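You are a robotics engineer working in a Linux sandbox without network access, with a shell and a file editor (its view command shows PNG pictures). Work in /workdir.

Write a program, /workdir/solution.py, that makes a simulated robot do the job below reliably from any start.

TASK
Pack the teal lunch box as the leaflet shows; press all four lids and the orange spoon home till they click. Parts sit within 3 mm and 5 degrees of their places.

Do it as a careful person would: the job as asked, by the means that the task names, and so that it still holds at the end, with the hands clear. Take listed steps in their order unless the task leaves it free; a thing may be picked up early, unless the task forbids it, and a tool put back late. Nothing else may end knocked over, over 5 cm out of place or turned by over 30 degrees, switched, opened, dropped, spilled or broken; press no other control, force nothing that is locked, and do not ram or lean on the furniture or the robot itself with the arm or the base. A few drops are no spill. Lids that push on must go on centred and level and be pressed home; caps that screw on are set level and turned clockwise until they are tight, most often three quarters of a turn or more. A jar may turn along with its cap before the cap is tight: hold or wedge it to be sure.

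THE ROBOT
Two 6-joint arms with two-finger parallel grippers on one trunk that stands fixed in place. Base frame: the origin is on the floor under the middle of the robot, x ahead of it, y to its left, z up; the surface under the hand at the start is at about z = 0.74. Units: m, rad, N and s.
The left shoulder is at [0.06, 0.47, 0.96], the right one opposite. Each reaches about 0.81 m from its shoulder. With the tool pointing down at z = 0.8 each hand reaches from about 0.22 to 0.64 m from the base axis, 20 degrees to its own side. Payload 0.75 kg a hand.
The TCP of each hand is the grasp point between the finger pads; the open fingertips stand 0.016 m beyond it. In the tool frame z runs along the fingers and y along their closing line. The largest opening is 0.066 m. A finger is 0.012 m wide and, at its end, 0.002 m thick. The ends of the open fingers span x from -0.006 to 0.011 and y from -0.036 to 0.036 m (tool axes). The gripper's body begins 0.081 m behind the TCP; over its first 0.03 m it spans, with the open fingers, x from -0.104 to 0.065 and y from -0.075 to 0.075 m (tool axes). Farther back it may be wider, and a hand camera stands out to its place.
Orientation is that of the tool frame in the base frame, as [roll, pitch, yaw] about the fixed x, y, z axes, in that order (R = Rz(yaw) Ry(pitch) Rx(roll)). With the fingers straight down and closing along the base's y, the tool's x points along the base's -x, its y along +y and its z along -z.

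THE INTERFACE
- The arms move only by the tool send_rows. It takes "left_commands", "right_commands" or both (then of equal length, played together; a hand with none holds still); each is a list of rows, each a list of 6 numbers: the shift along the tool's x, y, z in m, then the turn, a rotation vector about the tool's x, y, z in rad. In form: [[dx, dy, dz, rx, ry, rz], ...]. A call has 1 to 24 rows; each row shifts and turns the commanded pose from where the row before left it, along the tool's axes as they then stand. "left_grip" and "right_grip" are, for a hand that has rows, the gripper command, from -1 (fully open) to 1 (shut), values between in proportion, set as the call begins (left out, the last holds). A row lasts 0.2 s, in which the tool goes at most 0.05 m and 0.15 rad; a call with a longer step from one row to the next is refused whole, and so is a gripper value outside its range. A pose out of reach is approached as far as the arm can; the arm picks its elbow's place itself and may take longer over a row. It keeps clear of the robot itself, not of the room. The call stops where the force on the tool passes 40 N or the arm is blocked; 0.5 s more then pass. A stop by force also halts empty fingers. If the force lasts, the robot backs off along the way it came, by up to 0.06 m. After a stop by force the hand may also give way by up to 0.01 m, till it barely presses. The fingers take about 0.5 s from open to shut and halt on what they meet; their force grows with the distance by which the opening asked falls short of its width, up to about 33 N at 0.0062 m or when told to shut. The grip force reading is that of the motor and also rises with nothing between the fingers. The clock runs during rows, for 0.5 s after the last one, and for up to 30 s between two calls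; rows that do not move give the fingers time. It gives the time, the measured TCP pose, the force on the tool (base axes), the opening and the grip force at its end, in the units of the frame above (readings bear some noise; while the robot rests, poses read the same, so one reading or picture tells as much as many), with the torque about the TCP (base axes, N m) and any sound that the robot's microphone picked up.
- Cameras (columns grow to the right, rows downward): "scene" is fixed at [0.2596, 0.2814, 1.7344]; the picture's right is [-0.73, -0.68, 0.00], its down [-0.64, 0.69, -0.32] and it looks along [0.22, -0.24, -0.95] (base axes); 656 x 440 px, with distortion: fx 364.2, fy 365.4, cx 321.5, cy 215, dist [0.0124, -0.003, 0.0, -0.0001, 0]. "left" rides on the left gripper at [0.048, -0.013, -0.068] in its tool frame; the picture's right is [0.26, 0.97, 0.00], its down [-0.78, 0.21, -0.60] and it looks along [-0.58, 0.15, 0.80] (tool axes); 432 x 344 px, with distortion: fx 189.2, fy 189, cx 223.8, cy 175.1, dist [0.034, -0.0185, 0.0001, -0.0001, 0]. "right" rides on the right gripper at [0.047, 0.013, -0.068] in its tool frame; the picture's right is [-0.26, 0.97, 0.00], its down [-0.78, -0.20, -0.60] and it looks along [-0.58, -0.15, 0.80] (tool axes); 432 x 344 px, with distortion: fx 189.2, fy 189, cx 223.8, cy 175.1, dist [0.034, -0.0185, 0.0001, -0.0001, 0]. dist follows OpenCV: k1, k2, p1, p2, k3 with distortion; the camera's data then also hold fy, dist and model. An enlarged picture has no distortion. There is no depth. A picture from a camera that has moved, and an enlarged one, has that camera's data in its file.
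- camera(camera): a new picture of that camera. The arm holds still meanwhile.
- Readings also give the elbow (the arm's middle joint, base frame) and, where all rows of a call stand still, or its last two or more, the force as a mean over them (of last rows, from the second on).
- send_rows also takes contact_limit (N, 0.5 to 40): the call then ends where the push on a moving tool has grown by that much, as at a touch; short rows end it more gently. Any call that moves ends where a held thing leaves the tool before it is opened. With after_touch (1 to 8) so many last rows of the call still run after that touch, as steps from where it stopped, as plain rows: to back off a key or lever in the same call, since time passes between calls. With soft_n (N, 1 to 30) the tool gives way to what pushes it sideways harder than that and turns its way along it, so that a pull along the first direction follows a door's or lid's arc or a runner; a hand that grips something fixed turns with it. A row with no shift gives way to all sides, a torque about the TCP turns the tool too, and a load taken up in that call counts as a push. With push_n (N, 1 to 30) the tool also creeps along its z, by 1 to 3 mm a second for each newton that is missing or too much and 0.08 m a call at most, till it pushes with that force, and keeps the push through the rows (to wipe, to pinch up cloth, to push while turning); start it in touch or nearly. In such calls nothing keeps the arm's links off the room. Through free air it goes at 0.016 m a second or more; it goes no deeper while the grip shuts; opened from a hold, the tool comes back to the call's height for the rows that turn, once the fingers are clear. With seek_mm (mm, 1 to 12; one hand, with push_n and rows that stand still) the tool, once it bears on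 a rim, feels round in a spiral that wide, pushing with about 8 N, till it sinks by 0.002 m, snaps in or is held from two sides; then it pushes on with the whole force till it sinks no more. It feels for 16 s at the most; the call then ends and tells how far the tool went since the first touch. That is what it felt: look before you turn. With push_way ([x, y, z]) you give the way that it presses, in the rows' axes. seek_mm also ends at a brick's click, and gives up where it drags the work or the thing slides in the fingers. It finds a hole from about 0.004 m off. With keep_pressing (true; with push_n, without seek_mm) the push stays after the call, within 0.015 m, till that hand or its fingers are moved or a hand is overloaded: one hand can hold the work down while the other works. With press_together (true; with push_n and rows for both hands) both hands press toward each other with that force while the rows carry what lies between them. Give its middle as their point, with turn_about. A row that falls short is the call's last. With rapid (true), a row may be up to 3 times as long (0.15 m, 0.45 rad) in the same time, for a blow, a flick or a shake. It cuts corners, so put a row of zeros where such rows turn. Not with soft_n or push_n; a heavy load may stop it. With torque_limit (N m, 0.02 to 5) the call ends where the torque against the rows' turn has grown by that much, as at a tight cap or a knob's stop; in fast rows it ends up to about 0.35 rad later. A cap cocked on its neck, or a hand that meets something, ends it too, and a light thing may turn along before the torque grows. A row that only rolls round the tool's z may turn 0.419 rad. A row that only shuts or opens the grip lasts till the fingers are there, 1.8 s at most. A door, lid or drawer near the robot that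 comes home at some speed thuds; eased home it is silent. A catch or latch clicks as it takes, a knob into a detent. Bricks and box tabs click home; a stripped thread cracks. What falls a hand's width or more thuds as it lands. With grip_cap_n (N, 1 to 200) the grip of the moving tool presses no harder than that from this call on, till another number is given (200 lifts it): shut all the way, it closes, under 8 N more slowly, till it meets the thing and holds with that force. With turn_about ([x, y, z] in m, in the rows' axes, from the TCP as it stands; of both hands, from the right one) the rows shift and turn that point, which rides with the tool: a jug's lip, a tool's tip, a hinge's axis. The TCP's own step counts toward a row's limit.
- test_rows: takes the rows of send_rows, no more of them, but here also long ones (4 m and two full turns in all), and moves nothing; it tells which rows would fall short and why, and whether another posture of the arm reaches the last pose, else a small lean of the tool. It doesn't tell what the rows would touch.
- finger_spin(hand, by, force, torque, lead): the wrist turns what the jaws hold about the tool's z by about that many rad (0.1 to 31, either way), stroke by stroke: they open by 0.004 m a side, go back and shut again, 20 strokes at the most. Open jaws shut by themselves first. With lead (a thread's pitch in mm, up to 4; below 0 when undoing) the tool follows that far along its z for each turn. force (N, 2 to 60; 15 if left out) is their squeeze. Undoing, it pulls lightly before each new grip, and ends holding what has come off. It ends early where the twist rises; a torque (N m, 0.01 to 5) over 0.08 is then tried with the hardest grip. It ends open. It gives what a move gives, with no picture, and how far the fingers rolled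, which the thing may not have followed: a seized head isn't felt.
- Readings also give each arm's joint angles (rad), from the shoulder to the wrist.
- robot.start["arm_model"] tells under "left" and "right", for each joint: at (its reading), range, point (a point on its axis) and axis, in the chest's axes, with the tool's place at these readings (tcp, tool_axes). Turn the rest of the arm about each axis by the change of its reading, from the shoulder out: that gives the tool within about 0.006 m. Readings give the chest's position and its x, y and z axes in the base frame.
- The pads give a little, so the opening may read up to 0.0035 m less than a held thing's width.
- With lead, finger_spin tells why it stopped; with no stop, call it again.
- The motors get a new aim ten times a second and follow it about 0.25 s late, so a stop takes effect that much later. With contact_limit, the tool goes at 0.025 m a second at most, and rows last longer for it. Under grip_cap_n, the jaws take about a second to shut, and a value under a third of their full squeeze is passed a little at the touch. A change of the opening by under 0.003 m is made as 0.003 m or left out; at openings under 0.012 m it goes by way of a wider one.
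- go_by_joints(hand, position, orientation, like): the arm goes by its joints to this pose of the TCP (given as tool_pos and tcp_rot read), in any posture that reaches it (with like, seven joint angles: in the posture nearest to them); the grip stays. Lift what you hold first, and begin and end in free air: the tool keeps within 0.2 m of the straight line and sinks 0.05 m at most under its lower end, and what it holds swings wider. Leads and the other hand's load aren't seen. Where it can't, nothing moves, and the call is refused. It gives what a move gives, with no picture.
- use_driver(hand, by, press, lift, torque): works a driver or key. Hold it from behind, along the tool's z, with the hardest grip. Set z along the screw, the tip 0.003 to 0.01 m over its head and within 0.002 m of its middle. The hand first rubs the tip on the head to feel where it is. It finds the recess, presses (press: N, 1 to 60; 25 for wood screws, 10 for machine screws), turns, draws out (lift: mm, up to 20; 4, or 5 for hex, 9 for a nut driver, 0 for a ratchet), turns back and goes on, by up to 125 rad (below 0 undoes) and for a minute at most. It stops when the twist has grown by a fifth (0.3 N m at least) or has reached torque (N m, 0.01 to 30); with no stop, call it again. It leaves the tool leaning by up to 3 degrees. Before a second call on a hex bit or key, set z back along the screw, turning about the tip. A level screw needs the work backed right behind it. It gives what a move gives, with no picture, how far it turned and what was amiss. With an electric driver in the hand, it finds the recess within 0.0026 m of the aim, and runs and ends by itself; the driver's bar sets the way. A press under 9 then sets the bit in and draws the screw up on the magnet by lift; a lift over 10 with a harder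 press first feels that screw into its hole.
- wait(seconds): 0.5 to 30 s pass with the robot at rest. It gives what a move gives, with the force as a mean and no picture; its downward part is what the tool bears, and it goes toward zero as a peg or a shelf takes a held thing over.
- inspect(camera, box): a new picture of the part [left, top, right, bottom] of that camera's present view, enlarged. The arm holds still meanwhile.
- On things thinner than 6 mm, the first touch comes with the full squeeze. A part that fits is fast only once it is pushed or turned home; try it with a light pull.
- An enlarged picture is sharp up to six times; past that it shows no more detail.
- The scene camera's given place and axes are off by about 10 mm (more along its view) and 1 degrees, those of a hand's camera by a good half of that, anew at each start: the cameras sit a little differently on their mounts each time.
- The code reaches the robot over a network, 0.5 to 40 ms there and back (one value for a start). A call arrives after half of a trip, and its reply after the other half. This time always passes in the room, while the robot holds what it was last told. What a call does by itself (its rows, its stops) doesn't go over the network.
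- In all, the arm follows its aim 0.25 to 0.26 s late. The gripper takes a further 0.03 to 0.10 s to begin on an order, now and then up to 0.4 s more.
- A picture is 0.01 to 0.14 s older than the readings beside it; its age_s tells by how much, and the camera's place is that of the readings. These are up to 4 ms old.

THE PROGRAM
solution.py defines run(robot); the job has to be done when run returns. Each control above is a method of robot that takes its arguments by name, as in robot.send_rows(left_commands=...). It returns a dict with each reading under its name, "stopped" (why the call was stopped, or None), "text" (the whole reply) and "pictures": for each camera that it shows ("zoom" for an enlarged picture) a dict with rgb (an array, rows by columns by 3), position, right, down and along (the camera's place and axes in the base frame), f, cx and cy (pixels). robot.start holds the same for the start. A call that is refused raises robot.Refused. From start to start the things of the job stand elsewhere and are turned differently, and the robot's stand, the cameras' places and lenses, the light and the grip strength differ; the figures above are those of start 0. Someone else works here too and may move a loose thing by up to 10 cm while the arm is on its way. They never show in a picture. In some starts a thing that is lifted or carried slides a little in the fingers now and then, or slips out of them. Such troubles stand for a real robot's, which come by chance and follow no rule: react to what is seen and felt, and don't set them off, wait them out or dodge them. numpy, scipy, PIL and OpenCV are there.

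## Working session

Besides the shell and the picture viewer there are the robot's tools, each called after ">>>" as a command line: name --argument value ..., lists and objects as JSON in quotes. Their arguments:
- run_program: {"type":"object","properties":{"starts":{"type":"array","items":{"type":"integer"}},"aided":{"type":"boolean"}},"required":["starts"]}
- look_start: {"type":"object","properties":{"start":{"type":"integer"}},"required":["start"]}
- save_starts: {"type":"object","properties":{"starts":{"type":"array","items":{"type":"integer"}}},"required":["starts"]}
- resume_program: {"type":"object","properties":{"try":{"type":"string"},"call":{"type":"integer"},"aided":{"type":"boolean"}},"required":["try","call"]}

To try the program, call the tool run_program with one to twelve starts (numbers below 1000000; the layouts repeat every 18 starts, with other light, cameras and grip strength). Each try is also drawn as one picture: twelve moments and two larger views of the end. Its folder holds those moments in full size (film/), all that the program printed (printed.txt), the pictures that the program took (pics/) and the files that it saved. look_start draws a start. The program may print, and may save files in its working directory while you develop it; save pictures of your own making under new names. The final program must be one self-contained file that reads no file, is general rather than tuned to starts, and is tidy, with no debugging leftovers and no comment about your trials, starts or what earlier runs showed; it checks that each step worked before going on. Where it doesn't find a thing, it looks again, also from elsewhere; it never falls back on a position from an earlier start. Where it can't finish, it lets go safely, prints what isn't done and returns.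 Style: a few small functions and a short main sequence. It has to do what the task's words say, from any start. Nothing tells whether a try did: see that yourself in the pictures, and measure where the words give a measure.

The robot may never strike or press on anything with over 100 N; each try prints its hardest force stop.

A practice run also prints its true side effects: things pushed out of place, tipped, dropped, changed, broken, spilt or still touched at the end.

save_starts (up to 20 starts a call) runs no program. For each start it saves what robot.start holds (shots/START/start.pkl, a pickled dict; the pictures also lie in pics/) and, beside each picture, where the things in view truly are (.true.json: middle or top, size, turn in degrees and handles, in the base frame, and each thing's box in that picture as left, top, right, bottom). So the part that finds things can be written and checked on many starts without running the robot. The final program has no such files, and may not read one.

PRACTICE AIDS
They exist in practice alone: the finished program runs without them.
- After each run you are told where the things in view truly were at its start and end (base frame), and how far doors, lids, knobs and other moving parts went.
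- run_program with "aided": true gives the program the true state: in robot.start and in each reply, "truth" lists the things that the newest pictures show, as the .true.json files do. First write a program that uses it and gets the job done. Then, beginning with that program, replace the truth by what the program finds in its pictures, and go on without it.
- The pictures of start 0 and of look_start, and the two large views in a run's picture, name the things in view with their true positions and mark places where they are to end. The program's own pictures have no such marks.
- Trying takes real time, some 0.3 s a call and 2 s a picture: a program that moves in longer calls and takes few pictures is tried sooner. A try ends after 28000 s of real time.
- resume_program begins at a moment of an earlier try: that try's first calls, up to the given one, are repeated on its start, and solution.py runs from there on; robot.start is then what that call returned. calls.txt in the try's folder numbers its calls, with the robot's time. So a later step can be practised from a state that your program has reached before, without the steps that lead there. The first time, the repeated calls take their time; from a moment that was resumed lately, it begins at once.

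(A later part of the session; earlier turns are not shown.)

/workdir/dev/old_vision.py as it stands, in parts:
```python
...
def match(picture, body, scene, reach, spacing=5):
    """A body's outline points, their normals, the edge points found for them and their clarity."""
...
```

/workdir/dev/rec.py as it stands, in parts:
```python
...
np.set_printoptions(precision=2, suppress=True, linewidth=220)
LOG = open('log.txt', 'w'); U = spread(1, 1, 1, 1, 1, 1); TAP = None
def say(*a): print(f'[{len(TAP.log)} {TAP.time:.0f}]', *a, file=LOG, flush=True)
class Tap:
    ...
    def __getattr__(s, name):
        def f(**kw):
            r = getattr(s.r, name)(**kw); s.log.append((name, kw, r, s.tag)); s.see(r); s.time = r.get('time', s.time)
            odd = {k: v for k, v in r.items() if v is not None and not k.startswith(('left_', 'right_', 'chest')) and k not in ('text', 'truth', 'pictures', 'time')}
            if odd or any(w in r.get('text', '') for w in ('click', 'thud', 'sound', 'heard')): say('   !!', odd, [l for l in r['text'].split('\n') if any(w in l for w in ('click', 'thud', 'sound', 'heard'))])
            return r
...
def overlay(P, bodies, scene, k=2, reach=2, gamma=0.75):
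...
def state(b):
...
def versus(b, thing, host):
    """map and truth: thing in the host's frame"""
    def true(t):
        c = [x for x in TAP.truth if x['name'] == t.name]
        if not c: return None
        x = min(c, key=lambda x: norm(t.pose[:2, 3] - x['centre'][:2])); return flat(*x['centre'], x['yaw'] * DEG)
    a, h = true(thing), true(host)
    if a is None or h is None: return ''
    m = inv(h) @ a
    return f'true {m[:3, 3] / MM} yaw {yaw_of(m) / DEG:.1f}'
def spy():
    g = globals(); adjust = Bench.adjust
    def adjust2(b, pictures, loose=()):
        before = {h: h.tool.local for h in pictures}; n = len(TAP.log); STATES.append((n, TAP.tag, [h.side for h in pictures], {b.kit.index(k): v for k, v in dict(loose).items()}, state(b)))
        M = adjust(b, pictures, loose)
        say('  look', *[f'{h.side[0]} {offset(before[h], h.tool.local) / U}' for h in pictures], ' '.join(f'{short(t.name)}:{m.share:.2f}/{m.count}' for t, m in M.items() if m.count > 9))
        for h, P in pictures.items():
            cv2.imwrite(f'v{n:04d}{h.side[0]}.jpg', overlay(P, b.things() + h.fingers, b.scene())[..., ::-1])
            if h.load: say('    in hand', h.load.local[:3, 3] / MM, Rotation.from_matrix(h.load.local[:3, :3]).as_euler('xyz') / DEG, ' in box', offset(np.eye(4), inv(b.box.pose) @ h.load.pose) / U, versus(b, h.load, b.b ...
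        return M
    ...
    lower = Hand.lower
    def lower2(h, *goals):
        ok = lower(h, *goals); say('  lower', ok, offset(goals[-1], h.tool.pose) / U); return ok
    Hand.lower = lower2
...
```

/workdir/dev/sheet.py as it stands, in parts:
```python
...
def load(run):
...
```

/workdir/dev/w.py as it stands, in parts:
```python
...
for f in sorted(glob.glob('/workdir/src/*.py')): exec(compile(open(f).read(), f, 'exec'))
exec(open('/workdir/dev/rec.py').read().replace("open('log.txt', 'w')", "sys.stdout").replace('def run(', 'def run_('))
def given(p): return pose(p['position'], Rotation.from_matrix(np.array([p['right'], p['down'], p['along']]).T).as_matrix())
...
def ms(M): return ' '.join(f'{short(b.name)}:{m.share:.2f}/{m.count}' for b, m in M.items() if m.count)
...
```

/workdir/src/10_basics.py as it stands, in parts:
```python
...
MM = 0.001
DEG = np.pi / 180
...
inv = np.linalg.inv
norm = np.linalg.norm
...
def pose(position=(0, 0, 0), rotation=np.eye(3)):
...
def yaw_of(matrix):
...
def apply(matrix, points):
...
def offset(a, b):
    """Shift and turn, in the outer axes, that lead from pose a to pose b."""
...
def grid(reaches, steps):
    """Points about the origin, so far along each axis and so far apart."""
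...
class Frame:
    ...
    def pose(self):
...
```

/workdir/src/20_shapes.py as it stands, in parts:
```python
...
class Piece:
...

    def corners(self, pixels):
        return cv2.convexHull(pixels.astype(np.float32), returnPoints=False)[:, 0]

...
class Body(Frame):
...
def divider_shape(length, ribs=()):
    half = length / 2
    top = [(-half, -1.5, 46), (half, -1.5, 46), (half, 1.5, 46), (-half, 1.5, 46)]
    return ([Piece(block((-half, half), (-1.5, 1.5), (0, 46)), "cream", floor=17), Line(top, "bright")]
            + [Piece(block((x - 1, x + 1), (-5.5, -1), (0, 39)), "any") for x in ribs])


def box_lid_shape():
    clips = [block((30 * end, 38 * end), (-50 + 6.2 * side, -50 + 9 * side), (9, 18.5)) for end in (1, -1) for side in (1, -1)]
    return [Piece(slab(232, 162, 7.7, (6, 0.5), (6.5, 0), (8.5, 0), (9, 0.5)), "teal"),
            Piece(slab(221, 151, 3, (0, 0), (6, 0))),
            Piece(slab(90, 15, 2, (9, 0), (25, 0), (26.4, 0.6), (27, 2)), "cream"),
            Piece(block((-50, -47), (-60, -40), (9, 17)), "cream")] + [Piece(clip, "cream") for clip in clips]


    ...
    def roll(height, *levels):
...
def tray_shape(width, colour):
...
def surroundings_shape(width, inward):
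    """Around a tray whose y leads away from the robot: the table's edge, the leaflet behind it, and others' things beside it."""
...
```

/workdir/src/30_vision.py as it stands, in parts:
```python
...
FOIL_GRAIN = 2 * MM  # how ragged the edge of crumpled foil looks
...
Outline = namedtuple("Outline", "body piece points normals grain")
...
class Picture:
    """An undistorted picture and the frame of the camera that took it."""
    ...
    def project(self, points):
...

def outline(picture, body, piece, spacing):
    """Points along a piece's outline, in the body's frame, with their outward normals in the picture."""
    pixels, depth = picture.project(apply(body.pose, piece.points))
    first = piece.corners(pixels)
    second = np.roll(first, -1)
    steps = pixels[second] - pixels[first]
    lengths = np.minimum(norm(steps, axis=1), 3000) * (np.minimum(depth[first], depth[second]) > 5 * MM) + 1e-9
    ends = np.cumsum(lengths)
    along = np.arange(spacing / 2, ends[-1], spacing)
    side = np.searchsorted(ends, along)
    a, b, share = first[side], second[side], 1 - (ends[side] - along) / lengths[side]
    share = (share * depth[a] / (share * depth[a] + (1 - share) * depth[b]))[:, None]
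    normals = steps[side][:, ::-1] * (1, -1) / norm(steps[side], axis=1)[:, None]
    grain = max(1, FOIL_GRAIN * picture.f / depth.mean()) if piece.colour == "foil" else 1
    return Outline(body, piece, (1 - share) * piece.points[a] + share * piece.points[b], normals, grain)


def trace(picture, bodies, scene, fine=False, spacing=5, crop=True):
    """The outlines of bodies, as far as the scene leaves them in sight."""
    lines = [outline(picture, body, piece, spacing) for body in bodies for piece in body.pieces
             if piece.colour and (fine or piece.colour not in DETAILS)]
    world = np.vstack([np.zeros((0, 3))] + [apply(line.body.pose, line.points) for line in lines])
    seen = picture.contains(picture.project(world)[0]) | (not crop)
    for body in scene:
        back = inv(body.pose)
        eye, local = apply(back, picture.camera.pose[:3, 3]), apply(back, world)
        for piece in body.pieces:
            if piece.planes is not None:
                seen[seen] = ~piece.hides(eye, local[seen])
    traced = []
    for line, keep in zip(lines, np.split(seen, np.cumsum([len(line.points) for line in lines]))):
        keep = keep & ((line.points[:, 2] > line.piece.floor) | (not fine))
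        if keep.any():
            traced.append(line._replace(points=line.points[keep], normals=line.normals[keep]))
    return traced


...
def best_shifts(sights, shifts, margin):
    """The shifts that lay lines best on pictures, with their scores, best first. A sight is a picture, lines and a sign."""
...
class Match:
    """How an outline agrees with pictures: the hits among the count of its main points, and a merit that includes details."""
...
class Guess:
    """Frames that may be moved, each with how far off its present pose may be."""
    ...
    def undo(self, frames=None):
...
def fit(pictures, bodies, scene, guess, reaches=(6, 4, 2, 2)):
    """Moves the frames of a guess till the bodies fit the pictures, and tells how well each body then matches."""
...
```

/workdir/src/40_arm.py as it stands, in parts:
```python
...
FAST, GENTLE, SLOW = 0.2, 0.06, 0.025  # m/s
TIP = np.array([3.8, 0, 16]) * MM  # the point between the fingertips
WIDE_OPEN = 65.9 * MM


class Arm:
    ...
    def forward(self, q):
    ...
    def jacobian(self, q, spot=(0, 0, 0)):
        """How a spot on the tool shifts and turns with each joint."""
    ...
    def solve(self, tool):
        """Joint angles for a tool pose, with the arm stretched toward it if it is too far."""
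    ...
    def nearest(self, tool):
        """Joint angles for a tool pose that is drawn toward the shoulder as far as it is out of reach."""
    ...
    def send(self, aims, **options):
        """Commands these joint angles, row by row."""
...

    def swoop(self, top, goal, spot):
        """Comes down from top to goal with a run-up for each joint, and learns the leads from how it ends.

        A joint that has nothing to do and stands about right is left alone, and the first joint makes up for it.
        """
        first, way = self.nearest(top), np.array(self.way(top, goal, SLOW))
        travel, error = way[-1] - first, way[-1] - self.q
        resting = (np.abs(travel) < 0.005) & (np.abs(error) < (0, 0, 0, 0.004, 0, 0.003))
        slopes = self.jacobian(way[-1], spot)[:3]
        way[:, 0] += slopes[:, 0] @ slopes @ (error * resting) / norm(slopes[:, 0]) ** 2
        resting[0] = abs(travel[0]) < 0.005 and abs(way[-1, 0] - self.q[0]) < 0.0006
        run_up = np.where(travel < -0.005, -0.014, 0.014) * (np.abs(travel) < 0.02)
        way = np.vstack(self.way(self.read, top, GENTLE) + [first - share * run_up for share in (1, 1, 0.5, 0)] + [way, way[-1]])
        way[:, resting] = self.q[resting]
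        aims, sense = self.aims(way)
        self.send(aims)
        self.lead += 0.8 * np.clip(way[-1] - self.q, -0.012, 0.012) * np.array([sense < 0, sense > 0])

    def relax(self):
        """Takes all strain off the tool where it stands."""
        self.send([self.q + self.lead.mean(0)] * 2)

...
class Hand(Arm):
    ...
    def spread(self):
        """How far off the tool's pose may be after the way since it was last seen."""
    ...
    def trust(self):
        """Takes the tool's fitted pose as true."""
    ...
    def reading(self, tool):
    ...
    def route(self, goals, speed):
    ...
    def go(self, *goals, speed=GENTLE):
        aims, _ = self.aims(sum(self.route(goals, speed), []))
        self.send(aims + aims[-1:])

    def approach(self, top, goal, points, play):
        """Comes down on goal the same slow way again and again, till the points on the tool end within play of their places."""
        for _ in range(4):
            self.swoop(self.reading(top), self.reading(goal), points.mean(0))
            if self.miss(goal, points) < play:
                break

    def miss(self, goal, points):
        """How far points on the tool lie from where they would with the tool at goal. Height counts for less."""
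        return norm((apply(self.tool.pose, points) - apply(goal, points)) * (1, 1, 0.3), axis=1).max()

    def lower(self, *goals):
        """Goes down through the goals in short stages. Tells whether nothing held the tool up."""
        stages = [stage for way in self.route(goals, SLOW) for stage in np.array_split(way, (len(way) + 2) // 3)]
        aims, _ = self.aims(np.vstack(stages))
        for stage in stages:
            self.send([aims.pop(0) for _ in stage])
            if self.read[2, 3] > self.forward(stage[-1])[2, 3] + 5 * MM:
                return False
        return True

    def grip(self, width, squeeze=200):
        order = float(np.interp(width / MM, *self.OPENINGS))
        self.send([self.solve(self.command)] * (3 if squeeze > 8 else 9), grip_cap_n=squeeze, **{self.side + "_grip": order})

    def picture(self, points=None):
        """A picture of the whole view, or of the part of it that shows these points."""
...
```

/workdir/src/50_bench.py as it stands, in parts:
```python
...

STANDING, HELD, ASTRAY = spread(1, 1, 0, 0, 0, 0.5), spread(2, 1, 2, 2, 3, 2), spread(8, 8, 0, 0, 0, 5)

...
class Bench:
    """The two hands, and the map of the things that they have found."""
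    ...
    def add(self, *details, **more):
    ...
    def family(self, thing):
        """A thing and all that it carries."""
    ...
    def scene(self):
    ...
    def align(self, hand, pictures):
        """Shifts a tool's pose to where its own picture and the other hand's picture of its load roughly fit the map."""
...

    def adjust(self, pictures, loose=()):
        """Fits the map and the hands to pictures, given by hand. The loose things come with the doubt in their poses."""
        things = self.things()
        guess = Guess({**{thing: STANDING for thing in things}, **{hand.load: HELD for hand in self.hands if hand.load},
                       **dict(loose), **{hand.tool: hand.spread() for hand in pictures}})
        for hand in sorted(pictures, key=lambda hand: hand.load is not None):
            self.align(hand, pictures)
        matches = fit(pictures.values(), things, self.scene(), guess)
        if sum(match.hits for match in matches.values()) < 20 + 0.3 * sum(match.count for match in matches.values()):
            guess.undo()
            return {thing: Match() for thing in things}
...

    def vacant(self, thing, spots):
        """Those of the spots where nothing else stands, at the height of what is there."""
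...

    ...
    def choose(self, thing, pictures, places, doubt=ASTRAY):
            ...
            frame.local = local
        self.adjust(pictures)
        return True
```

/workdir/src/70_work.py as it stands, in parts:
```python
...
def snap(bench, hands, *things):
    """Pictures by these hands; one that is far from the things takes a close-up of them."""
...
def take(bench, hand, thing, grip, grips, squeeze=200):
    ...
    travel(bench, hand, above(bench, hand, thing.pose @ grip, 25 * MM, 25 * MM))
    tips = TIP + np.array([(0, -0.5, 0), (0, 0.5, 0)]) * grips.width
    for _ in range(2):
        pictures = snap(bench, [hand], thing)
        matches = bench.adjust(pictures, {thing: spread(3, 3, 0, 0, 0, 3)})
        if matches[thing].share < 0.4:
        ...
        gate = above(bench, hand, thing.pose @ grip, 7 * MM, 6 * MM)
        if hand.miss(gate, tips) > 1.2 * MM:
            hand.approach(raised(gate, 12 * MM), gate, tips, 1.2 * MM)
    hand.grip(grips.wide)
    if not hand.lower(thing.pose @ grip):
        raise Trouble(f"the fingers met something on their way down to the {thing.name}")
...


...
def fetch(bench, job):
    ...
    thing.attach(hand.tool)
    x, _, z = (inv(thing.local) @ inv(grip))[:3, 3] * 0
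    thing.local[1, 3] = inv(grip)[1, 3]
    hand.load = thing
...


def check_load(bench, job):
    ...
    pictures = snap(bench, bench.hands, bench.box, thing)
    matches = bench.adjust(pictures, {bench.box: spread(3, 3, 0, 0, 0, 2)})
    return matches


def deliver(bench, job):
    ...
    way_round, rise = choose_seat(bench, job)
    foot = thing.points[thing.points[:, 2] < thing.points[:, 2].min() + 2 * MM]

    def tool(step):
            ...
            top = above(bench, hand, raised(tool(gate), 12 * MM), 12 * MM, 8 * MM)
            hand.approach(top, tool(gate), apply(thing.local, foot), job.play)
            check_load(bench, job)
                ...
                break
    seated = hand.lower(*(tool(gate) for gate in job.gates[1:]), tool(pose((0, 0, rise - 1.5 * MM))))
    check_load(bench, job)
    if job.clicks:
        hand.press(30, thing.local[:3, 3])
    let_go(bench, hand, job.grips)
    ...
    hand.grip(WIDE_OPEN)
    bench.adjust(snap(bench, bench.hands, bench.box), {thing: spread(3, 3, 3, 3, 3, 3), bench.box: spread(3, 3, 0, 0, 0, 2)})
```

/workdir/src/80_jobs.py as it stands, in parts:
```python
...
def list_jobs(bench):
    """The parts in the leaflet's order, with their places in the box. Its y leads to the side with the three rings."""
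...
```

```bash
cd /workdir; python3 - <<'EOF'
s=open('dev/rec.py').read()
s=s.replace("""if v is not None and not k.startswith(('left_', 'right_', 'chest'))""","""if v is not None and not k.startswith(('left', 'right', 'chest')) and 'times;' not in k""")
open('dev/rec.py','w').write(s)
EOF
cat > show <<'EOF'
#!/bin/bash
# show RUN cols names... : overlays side by side into pics/a.png
cd /workdir; rm -f pics/a.png; python3 - "$@" <<'PY'
import sys,cv2,numpy as np,glob
run,cols,names=sys.argv[1],int(sys.argv[2]),sys.argv[3:]
ims=[]
for n in names:
    r=run
    if ':' in n: r,n=n.split(':')
    f=f'runs/{r}/v{int(n[:-1]):04d}{n[-1]}.jpg'; im=cv2.resize(cv2.imread(f),(864,688))
    w=min(864,1728//cols); im=cv2.resize(im,(w,w*688//864),interpolation=cv2.INTER_AREA); cv2.putText(im,r+' '+n,(4,16),0,.5,(255,255,255),1); ims.append(im)
while len(ims)%cols: ims.append(ims[0]*0)
cv2.imwrite('pics/a.png',np.vstack([np.hstack(ims[i:i+cols]) for i in range(0,len(ims),cols)]))
PY
EOF
chmod +x show; ./show 012_start0 2 33r 36r 55l 55r
```

```text
(no output)
```

View /workdir/pics/a.png

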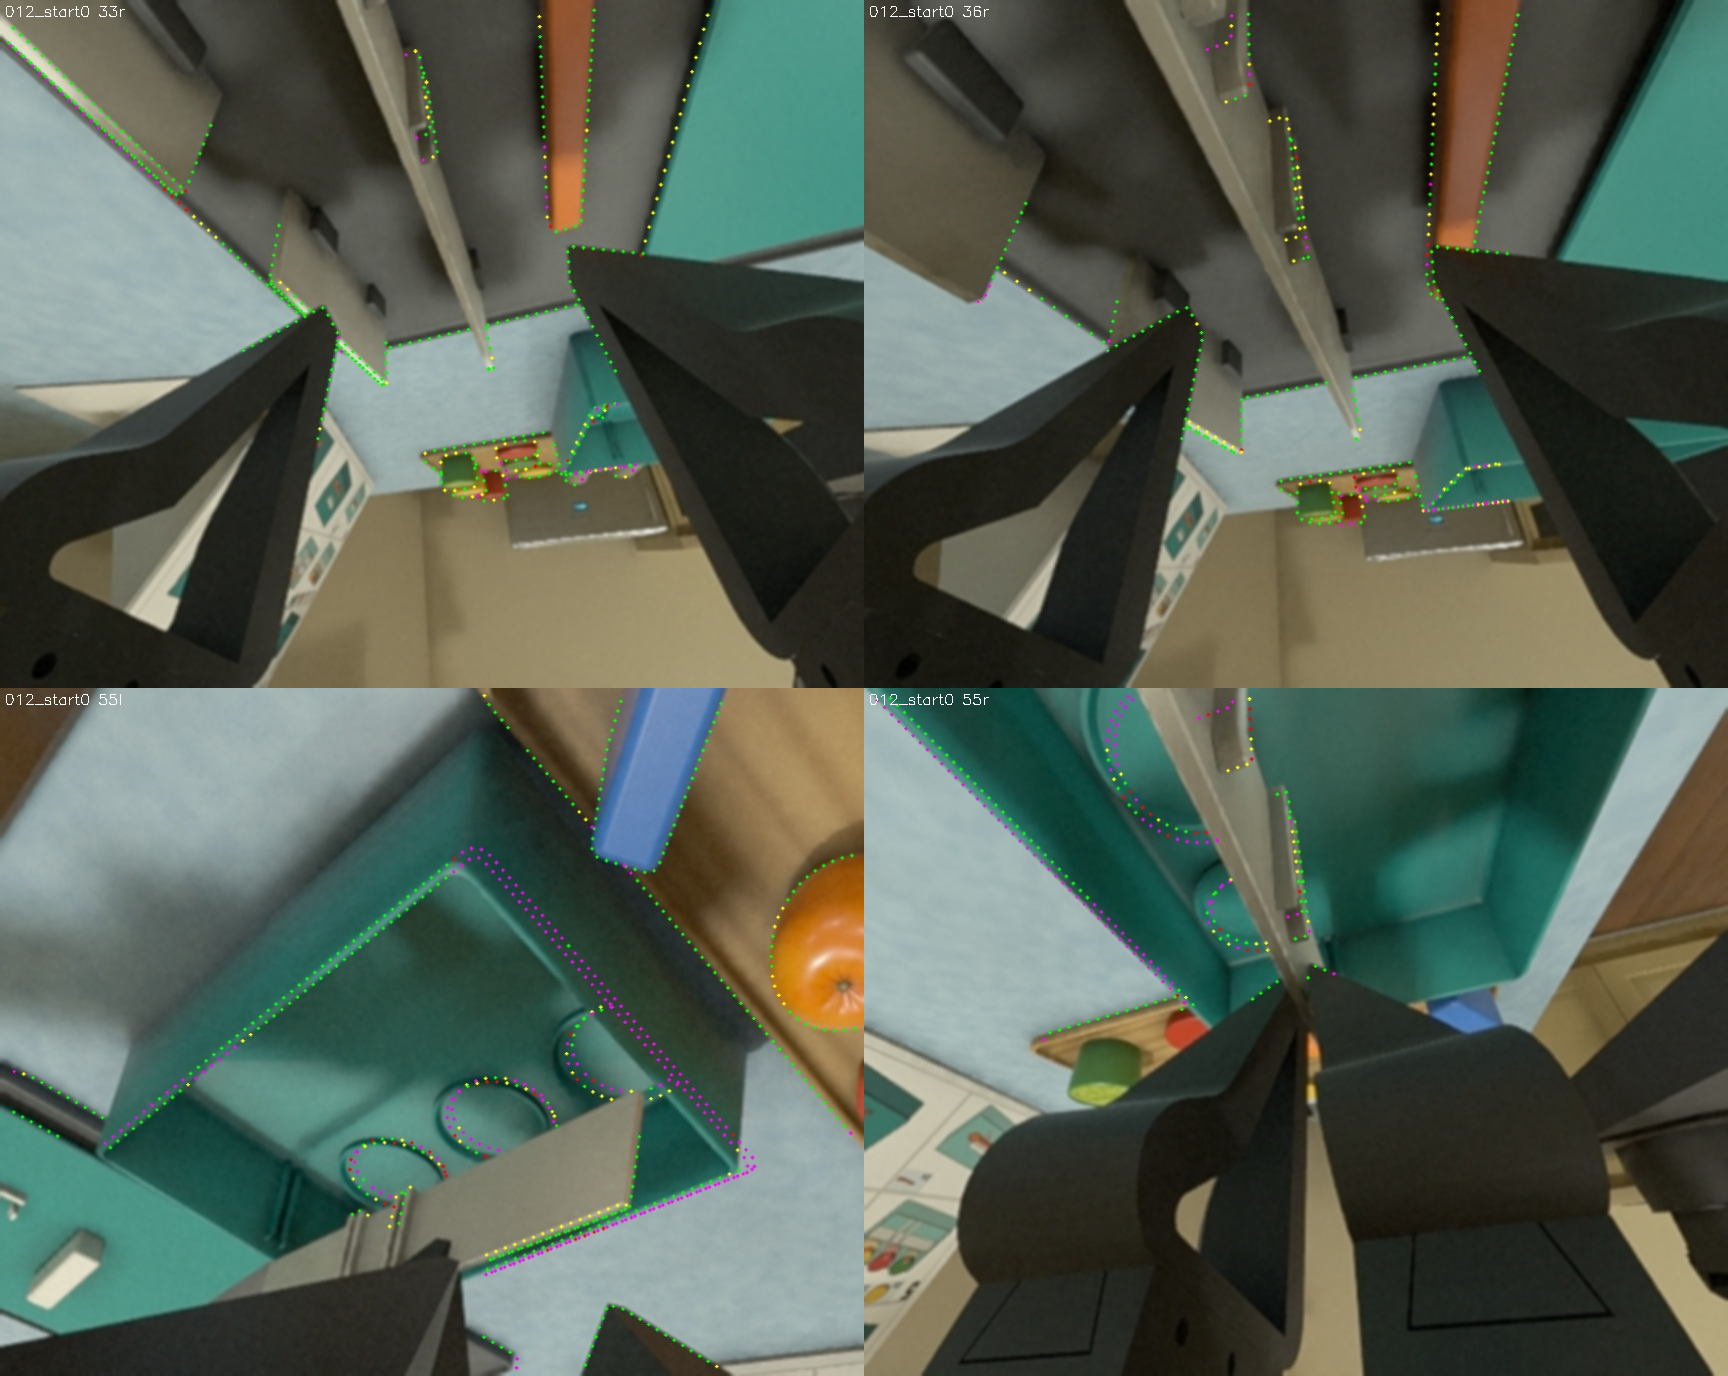

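```bash
cd /workdir; python3 - <<'EOF'
s=open('src/20_shapes.py').read()
s=s.replace('''    def corners(self, pixels):
        return cv2.convexHull''','''    def cut(self, depths):
        """Its part in front of a plane, given how far its points lie before that."""
        front, back = depths > 0, depths <= 0
        share = (depths[front, None] / (depths[front, None] - depths[back]))[..., None]
        crossings = self.points[front, None] * (1 - share) + self.points[back] * share
        return np.vstack([self.points[front], crossings.reshape(-1, 3)])

    def corners(self, pixels):
        return cv2.convexHull''')
s=s.replace('''    def corners(self, pixels):
        return np.arange(len(pixels))[::-1]''','''    def cut(self, depths):
        ahead, deeper = np.roll(self.points, -1, 0), np.roll(depths, -1)
        crossings = self.points + (ahead - self.points) * (depths / (depths - deeper + 1e-12))[:, None]
        return np.stack([self.points, crossings], 1)[np.c_[depths > 0, depths * deeper < 0]]

    def corners(self, pixels):
        return np.arange(len(pixels))[::-1]''')
s=s.replace('"cream", floor=17)','"cream")')
open('src/20_shapes.py','w').write(s)

s=open('src/30_vision.py').read()
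old=s[s.index('def outline('):s.index('def trace(')]
new='''def outline(picture, body, piece, spacing):
    """Points along a piece's outline, in the body's frame, with their outward normals in the picture."""
    place = body.pose
    points = piece.cut(apply(inv(picture.camera.pose) @ place, piece.points)[:, 2] - 25 * MM)
    if len(points) < 3:
        return Outline(body, piece, points[:0], points[:0, :2], 1)
    pixels, depth = picture.project(apply(place, points))
    first = piece.corners(pixels)
    second = np.roll(first, -1)
    steps = pixels[second] - pixels[first]
    lengths = norm(steps, axis=1).clip(1e-9, 3000)
    ends = np.cumsum(lengths)
    along = np.arange(spacing / 2, ends[-1], spacing)
    side = np.searchsorted(ends, along)
    a, b, share = first[side], second[side], 1 - (ends[side] - along) / lengths[side]
    share = (share * depth[a] / (share * depth[a] + (1 - share) * depth[b]))[:, None]
    normals = steps[side][:, ::-1] * (1, -1) / norm(steps[side], axis=1)[:, None]
    grain = max(1, FOIL_GRAIN * picture.f / depth.mean()) if piece.colour == "foil" else 1
    return Outline(body, piece, (1 - share) * points[a] + share * points[b], normals, grain)


'''
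s=s.replace(old,new)
open('src/30_vision.py','w').write(s)

s=open('src/50_bench.py').read()
old=s[s.index('    def adjust('):s.index('    def vacant(')]
new='''    def nudge(self, thing, picture):
        """Shifts a standing thing by up to a finger's width, to where it roughly fits a picture."""
        lines = trace(picture, self.family(thing), self.scene())
        if lines:
            step = max(1.5 * picture.project(thing.pose[:3, 3])[1] / picture.f, 0.8 * MM)
            shifts, scores = best_shifts([(picture, lines, 1)], grid((12 * MM, 12 * MM, 0), step), 2.5)
            shift = shifts[(scores - 4 * norm(shifts, axis=1)).argmax()]
            thing.local = inv(thing.pose @ inv(thing.local)) @ pose(shift) @ thing.pose

    def adjust(self, pictures, focus=None, loose=()):
        """Fits the map and the hands to pictures, given by hand. The loose things come with the doubt in their poses."""
        things, hands = self.things(), sorted(pictures, key=lambda hand: hand.load is not None)
        loose = {**{hand.load: HELD for hand in self.hands if hand.load}, **({focus: ASTRAY} if focus else {}), **dict(loose)}
        guess = Guess({**{thing: PACKED if thing.parent else STANDING for thing in things}, **loose,
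                       **{hand.tool: hand.spread() for hand in hands}})
        for hand in hands:
            self.align(hand, pictures)
            if focus and hand is hands[0]:
                self.nudge(focus, pictures[hand])
        matches = fit(pictures.values(), things, self.scene(), guess)
        whole = sum(matches.values(), Match())
        if whole.hits < 20 + 0.3 * whole.count:
            guess.undo()
            return {thing: Match() for thing in things}
        guess.undo([thing for thing, match in matches.items() if match.share < (0.35 if thing in loose else 0.6 + 3 / (match.count + 1))])
        for hand in hands:
            hand.trust()
        return matches

'''
s=s.replace(old,new)
s=s.replace('STANDING, HELD, ASTRAY = spread(1, 1, 0, 0, 0, 0.5), spread(2, 1, 2, 2, 3, 2), spread(8, 8, 0, 0, 0, 5)','''PACKED, STANDING, ASTRAY = spread(1, 1, 0, 0, 0, 0.5), spread(2.5, 2.5, 0, 0, 0, 1), spread(8, 8, 0, 0, 0, 5)
HELD = spread(2, 1, 2, 2, 3, 2)''')
s=s.replace("        self.adjust(pictures)\n        return True","        self.adjust(pictures, loose={thing: doubt})\n        return True")
open('src/50_bench.py','w').write(s)

s=open('src/40_arm.py').read()
old=s[s.index('    def swoop('):s.index('    def relax(')]
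new='''    def steady(self, way, spot, wrist, band):
        """The way of a spot on the tool, with a wrist that keeps its angles while they are within band of the right ones."""
        slopes, steadied = self.jacobian(way[-1], spot)[:3], []
        for q in way:
            wrist = np.clip(wrist, q[3:] - band, q[3:] + band)
            steadied.append(np.r_[q[:3] + np.linalg.solve(slopes[:, :3], slopes[:, 3:] @ (q[3:] - wrist)), wrist])
        return np.array(steadied)

    def swoop(self, top, goal, spot):
        """Comes down from top to goal with a still wrist, and learns the leads of the other joints from how it ends."""
        descent = [self.nearest(top)] + self.way(top, goal, SLOW)
        for _ in range(3):
            wrong = np.abs(descent[-1] - self.q)[3:] > WRIST_BAND
            if wrong.any() or norm(offset(self.read, top)[:2]) > 4 * MM:
                way = self.way(self.read, top, GENTLE)
                way.append(self.steady(descent[:1], spot, np.where(wrong, descent[-1][3:], self.q[3:]), np.inf)[0])
                self.follow(np.vstack([self.steady(way[:-1], spot, self.q[3:], 0.06), way[-1]]), learn=np.r_[0, 0, 0, wrong])
        ascent, descent = (self.steady(way, spot, self.q[3:], np.inf) for way in (self.way(self.read, top, GENTLE), descent))
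        way = np.vstack([ascent, descent[[0, 0, 0]], descent])
        if abs(descent[-1, 0] - self.q[0]) < 0.0006:
            way[:, 0] = self.q[0]
        else:
            way[len(ascent):, 0] = descent[-1, 0]
            way[len(ascent):len(ascent) + 3, 0] -= (0.014, 0.014, 0.007)
        self.follow(way, learn=np.r_[1, 1, 1, 0, 0, 0])

    def follow(self, way, learn=0):
        """Goes along a way. The joints to learn adapt their leads to how they end."""
        aims, sense = self.aims(way)
        self.send(aims + aims[-1:])
        self.lead += 0.7 * learn * np.clip(way[-1] - self.q, -0.012, 0.012) * np.array([sense < 0, sense > 0])

'''
s=s.replace(old,new)
s=s.replace('WIDE_OPEN = 65.9 * MM\n','WIDE_OPEN = 65.9 * MM\nWRIST_BAND = 0.009  # the wrist moves in jerks of about this size\n')
s=s.replace('''        aims, _ = self.aims(sum(self.route(goals, speed), []))
        self.send(aims + aims[-1:])
''','''        self.follow(sum(self.route(goals, speed), []))
''')
old=s[s.index('    def lower('):s.index('    def grip(')]
new='''    def lower(self, spot, *goals):
        """Brings a spot on the tool down through the goals in short stages. Tells whether nothing held it up."""
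        stages = [stage for way in self.route(goals, SLOW) for stage in np.array_split(way, (len(way) + 2) // 3)]
        way = self.steady(np.vstack(stages), spot, self.q[3:], 1.5 * WRIST_BAND)
        way[:, 0] = np.where(np.maximum.accumulate(np.abs(way[:, 0] - self.q[0])) < 0.002, self.q[0], way[:, 0])
        aims, _ = self.aims(way)
        for stage in stages:
            self.send([aims.pop(0) for _ in stage])
            if (self.read @ pose(spot))[2, 3] > (self.forward(stage[-1]) @ pose(spot))[2, 3] + 5 * MM:
                return False
        return True

'''
s=s.replace(old,new)
s=s.replace('''        """How far points on the tool lie from where they would with the tool at goal. Height counts for less."""
        return norm((apply(self.tool.pose, points) - apply(goal, points)) * (1, 1, 0.3), axis=1).max()
''','''        """How far the middle of points on the tool lies from where it would with the tool at goal. Height counts for less."""
        return norm((apply(self.tool.pose, points) - apply(goal, points)).mean(0) * (1, 1, 0.3))
''')
s=s.replace('''    def approach(self, top, goal, points, play):
        """Comes down on goal the same slow way again and again, till the points on the tool end within play of their places."""
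        for _ in range(4):
            self.swoop(self.reading(top), self.reading(goal), points.mean(0))
            if self.miss(goal, points) < play:
                break

    def miss(self, goal, points):
        """How far the middle of points on the tool lies from where it would with the tool at goal. Height counts for less."""
        return norm((apply(self.tool.pose, points) - apply(goal, points)).mean(0) * (1, 1, 0.3))
''','''    def approach(self, top, goal, spot, play):
        """Comes down on goal the same slow way again and again, till a spot on the tool ends within play of its place."""
        for _ in range(4):
            self.swoop(self.reading(top), self.reading(goal), spot)
            if self.miss(goal, spot) < play:
                break

    def miss(self, goal, spot):
        """How far a spot on the tool lies from where it would with the tool at goal. Height counts for less."""
        return norm((apply(self.tool.pose, spot) - apply(goal, spot)) * (1, 1, 0.3))
''')
open('src/40_arm.py','w').write(s)

s=open('src/70_work.py').read()
s=s.replace("    tips = TIP + np.array([(0, -0.5, 0), (0, 0.5, 0)]) * grips.width\n","")
s=s.replace("bench.adjust(pictures, {thing: spread(3, 3, 0, 0, 0, 3)})","bench.adjust(pictures, thing)")
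s=s.replace("hand.miss(gate, tips)","hand.miss(gate, TIP)").replace("gate, tips, 1.2 * MM)","gate, TIP, 1.2 * MM)").replace("hand.lower(thing.pose @ grip)","hand.lower(TIP, thing.pose @ grip)")
s=s.replace("bench.adjust(pictures, {bench.box: spread(3, 3, 0, 0, 0, 2)})","bench.adjust(pictures, bench.box)")
s=s.replace("    foot = thing.points[thing.points[:, 2] < thing.points[:, 2].min() + 2 * MM]\n","").replace("apply(thing.local, foot)","thing.local[:3, 3]")
s=s.replace("hand.lower(*(tool(gate)","hand.lower(thing.local[:3, 3], *(tool(gate)")
s=s.replace("bench.adjust(snap(bench, bench.hands, bench.box), {thing: spread(3, 3, 3, 3, 3, 3), bench.box: spread(3, 3, 0, 0, 0, 2)})","bench.adjust(snap(bench, bench.hands, bench.box), bench.box, {thing: spread(3, 3, 3, 3, 3, 3)})")
s=s.replace("    x, _, z = (inv(thing.local) @ inv(grip))[:3, 3] * 0\n","")
open('src/70_work.py','w').write(s)

s=open('dev/rec.py').read()
s=s.replace("def adjust2(b, pictures, loose=()):","def adjust2(b, pictures, focus=None, loose=()):").replace("{b.kit.index(k): v for k, v in dict(loose).items()}, state(b))","focus and b.kit.index(focus), {b.kit.index(k): v for k, v in dict(loose).items()}, state(b))").replace("M = adjust(b, pictures, loose)","M = adjust(b, pictures, focus, loose)\n        if TAP.tag is None and loose: return M")
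s=s.replace("def lower2(h, *goals):\n        ok = lower(h, *goals); say('  lower', ok, offset(goals[-1], h.tool.pose) / U); return ok","def lower2(h, spot, *goals):\n        ok = lower(h, spot, *goals); say('  lower', ok, offset(goals[-1] @ pose(spot), h.tool.pose @ pose(spot)) / U); return ok")
s=s.replace("print(f'[{len(TAP.log)} {TAP.time:.0f}]'","print(f'[{len(TAP.log)} {TAP.time:.0f} {time.time() - T0:.0f}]'").replace("TAP = None\n","TAP = None; T0 = time.time()\n",1)
s=s.replace("return f'true {m[:3, 3] / MM} yaw {yaw_of(m) / DEG:.1f}'","""c = lambda t: pose((t.points.min(0) + t.points.max(0)) / 2); e = inv(host.pose @ c(host)) @ thing.pose @ c(thing)
    return f'true {m[:3, 3] / MM} yaw {yaw_of(m) / DEG:.0f} tilt {[x.get("tilt") for x in TAP.truth if x["name"] == thing.name]} map-true {(e - m)[:3, 3] / MM}'""")
open('dev/rec.py','w').write(s)
EOF
cat >> dev/w.py <<'EOF'
class Replay:
    """the looks of a run, with the map as it stood before each"""
    def __init__(s, run):
        s.L = pickle.load(open(f'/workdir/runs/{run}/log.pkl', 'rb')); s.S = pickle.load(open(f'/workdir/runs/{run}/states.pkl', 'rb'))
    def at(s, n, which=0):
        global TAP
        e = [x for x in s.S if x[0] == n][which]; st = e[-1]
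        class F: start = s.L[0][2]
        b = Bench(F); jobs = list_jobs(b)
        for nm in st['names'][len(b.kit):]:
            if nm == 'surroundings': b.add(nm, surroundings_shape(*((228, 1) if b.kit[-1].name == 'board' else (268, -1))))
            else: b.add(nm, tray_shape(*((228, 'wood') if nm == 'board' else (268, 'dark'))), 180)
        fr = b.kit + [f for h in b.hands for f in (h.tool, h.camera)]
        for h, d in zip(b.hands, st['hands']):
            h.__dict__.update(d); h.load = b.kit[d['load']] if d['load'] is not None else None; h.read = h.forward(h.q)
            for f, w in zip(h.fingers, (1, -1)): f.local = pose((0, w * h.width / 2, 0))
        for f, (l, p, fo) in zip(fr, st['frames']): f.local, f.parent, f.found = l, fr[p] if p is not None else None, fo
        P = {}
        for side in e[2]:
            h = getattr(b, side); r = [x[2] for x in s.L[:n] if x[0] == 'inspect' and x[1]['camera'] == side][-1]; P[h] = Picture(r['pictures']['zoom'], h.camera)
        class T: truth = ([x[2]['truth'] for x in s.L[:n] if x[2].get('truth')] or [[]])[-1]; log = []; time = 0
        TAP = T
        focus = b.kit[e[3]] if len(e) > 5 and e[3] is not None else None
        return b, jobs, P, focus, {b.kit[k]: v for k, v in e[-2].items()}
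def views(b, P, k=2): return [overlay(p, b.things() + h.fingers, b.scene(), k) for h, p in P.items()]
def save(ims, cols=2):
    w = min(864, 1728 // cols); ims = [cv2.resize(i, (w, w * 688 // 864), interpolation=cv2.INTER_AREA) for i in ims]
    while len(ims) % cols: ims.append(ims[0] * 0)
    cv2.imwrite('/workdir/pics/a.png', np.vstack([np.hstack(ims[i:i + cols]) for i in range(0, len(ims), cols)])[..., ::-1])
EOF
./p <<'EOF'
from w import *
ims=[]
for run in ('012_start0','012_start3','012_start7','012_start15'):
    R=Replay(run)
    for e in R.S:
        if len(e[2])==2:
            b,jobs,P,f,loose=R.at(e[0])
            if not b.right.load: continue
            t=time.process_time(); M=b.adjust(P,b.box); t=time.process_time()-t
            print(run,e[0],'%.2f'%t,versus(b,jobs[0].thing,b.box),ms({k:M[k] for k in (b.box,jobs[0].thing)}))
            if run=='012_start0' and e[0]==49: ims+=views(b,P)
            if run=='012_start7' and len(ims)<4: ims+=views(b,P)
save(ims)
EOF
```

```text
012_start0 43 0.24 true [ 6.  1. 78.] yaw 0 tilt [1] map-true [7.25 0.53 0.35] tealunbox:0.86/84 londiv:0.91/88
012_start0 49 0.20 true [-3. 10. 62.] yaw 0 tilt [1] map-true [ 8.46 -0.16  1.01] tealunbox:0.70/102 londiv:0.92/103
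012_start0 55 0.21 true [-2. 11. 59.] yaw 0 tilt [2] map-true [6.12 0.58 0.2 ] tealunbox:0.69/104 londiv:0.92/103
012_start0 61 0.21 true [-6. 11. 55.] yaw 0 tilt [5] map-true [ 7.05 -0.35  0.78] tealunbox:0.68/103 londiv:0.94/106
012_start0 65 0.19 true [-7. 11. 56.] yaw 1 tilt [3] map-true [ 7.43 -0.25  0.32] tealunbox:0.68/102 londiv:0.95/106
012_start0 71 0.19 true [-10.  15.  42.] yaw 0 tilt [5] map-true [8.8  0.58 0.17] tealunbox:0.69/109 londiv:0.93/118
012_start3 52 0.22 true [-8.69 19.71 72.  ] yaw 4 tilt [2] map-true [-4.72 -1.69  0.73] tealunbox:0.76/104 londiv:0.86/150
012_start3 58 0.21 true [ 5.44 16.2  58.  ] yaw 2 tilt [4] map-true [-0.92 -4.17  3.8 ] tealunbox:0.51/109 londiv:0.89/172
012_start3 64 0.20 true [ 5.51 14.2  51.  ] yaw 2 tilt [2] map-true [-0.61 -3.39  5.04] tealunbox:0.57/105 londiv:0.54/172
012_start3 70 0.22 true [ 5.51 14.2  49.  ] yaw 2 tilt [3] map-true [-1.3 -4.4  4.5] tealunbox:0.50/139 londiv:0.53/173
012_start3 76 0.20 true [ 4.47 15.17 48.  ] yaw 1 tilt [5] map-true [-2.38 -4.59  7.63] tealunbox:0.54/113 londiv:0.45/175
012_start3 82 0.22 true [-0.63 17.99 42.  ] yaw 0 tilt [6] map-true [-1.17 -4.02 11.67] tealunbox:0.54/106 londiv:0.41/176
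012_start7 48 0.26 true [ 8.77 13.16 74.  ] yaw -2 tilt [5] map-true [ 0.1  -2.6  -1.68] tealunbox:0.46/105 londiv:0.93/148
012_start7 54 0.24 true [ 1.83 10.03 60.  ] yaw 0 tilt [5] map-true [-0.21 -0.59  0.19] tealunbox:0.88/105 londiv:0.97/170
012_start7 60 0.25 true [ 1.81 11.03 60.  ] yaw 0 tilt [4] map-true [-0.64 -0.61 -0.42] tealunbox:0.88/102 londiv:0.95/170
012_start7 66 0.26 true [ 2.81 11.05 58.  ] yaw 0 tilt [4] map-true [ 0.21 -0.14  0.01] tealunbox:0.87/99 londiv:0.97/169
012_start7 71 0.26 true [ 2.77 13.05 59.  ] yaw 0 tilt [5] map-true [-0.34 -0.98 -0.25] tealunbox:0.89/98 londiv:0.97/169
012_start7 78 0.26 true [ 0.81 11.02 34.  ] yaw -1 tilt [6] map-true [0.1  0.08 0.53] tealunbox:0.75/87 londiv:0.94/157
012_start15 47 0.27 true [-0.52 24.08 75.  ] yaw -0 tilt [3] map-true [-4.48  5.5  -6.08] tealunbox:0.28/74 londiv:0.87/132
012_start15 53 0.27 true [ 1.83 11.25 59.  ] yaw -1 tilt [1] map-true [ 0.32 -1.15  1.25] tealunbox:0.66/84 londiv:0.90/152
012_start15 59 0.27 true [ 1.62 13.24 56.  ] yaw -1 tilt [1] map-true [ 0.64 -1.49  1.45] tealunbox:0.68/95 londiv:0.90/152
012_start15 65 0.26 true [ 0.84 11.15 58.  ] yaw -1 tilt [1] map-true [ 0.42 -1.    1.58] tealunbox:0.70/94 londiv:0.88/152
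012_start15 69 0.27 true [ 2.83 11.36 58.  ] yaw -1 tilt [1] map-true [-0.02 -1.33  1.19] tealunbox:0.69/92 londiv:0.90/152
012_start15 78 0.22 true [-1.34 10.92 -2.  ] yaw -0 tilt [1] map-true [ 2.45 -2.05  2.99] tealunbox:0.75/48 londiv:0.92/102
```

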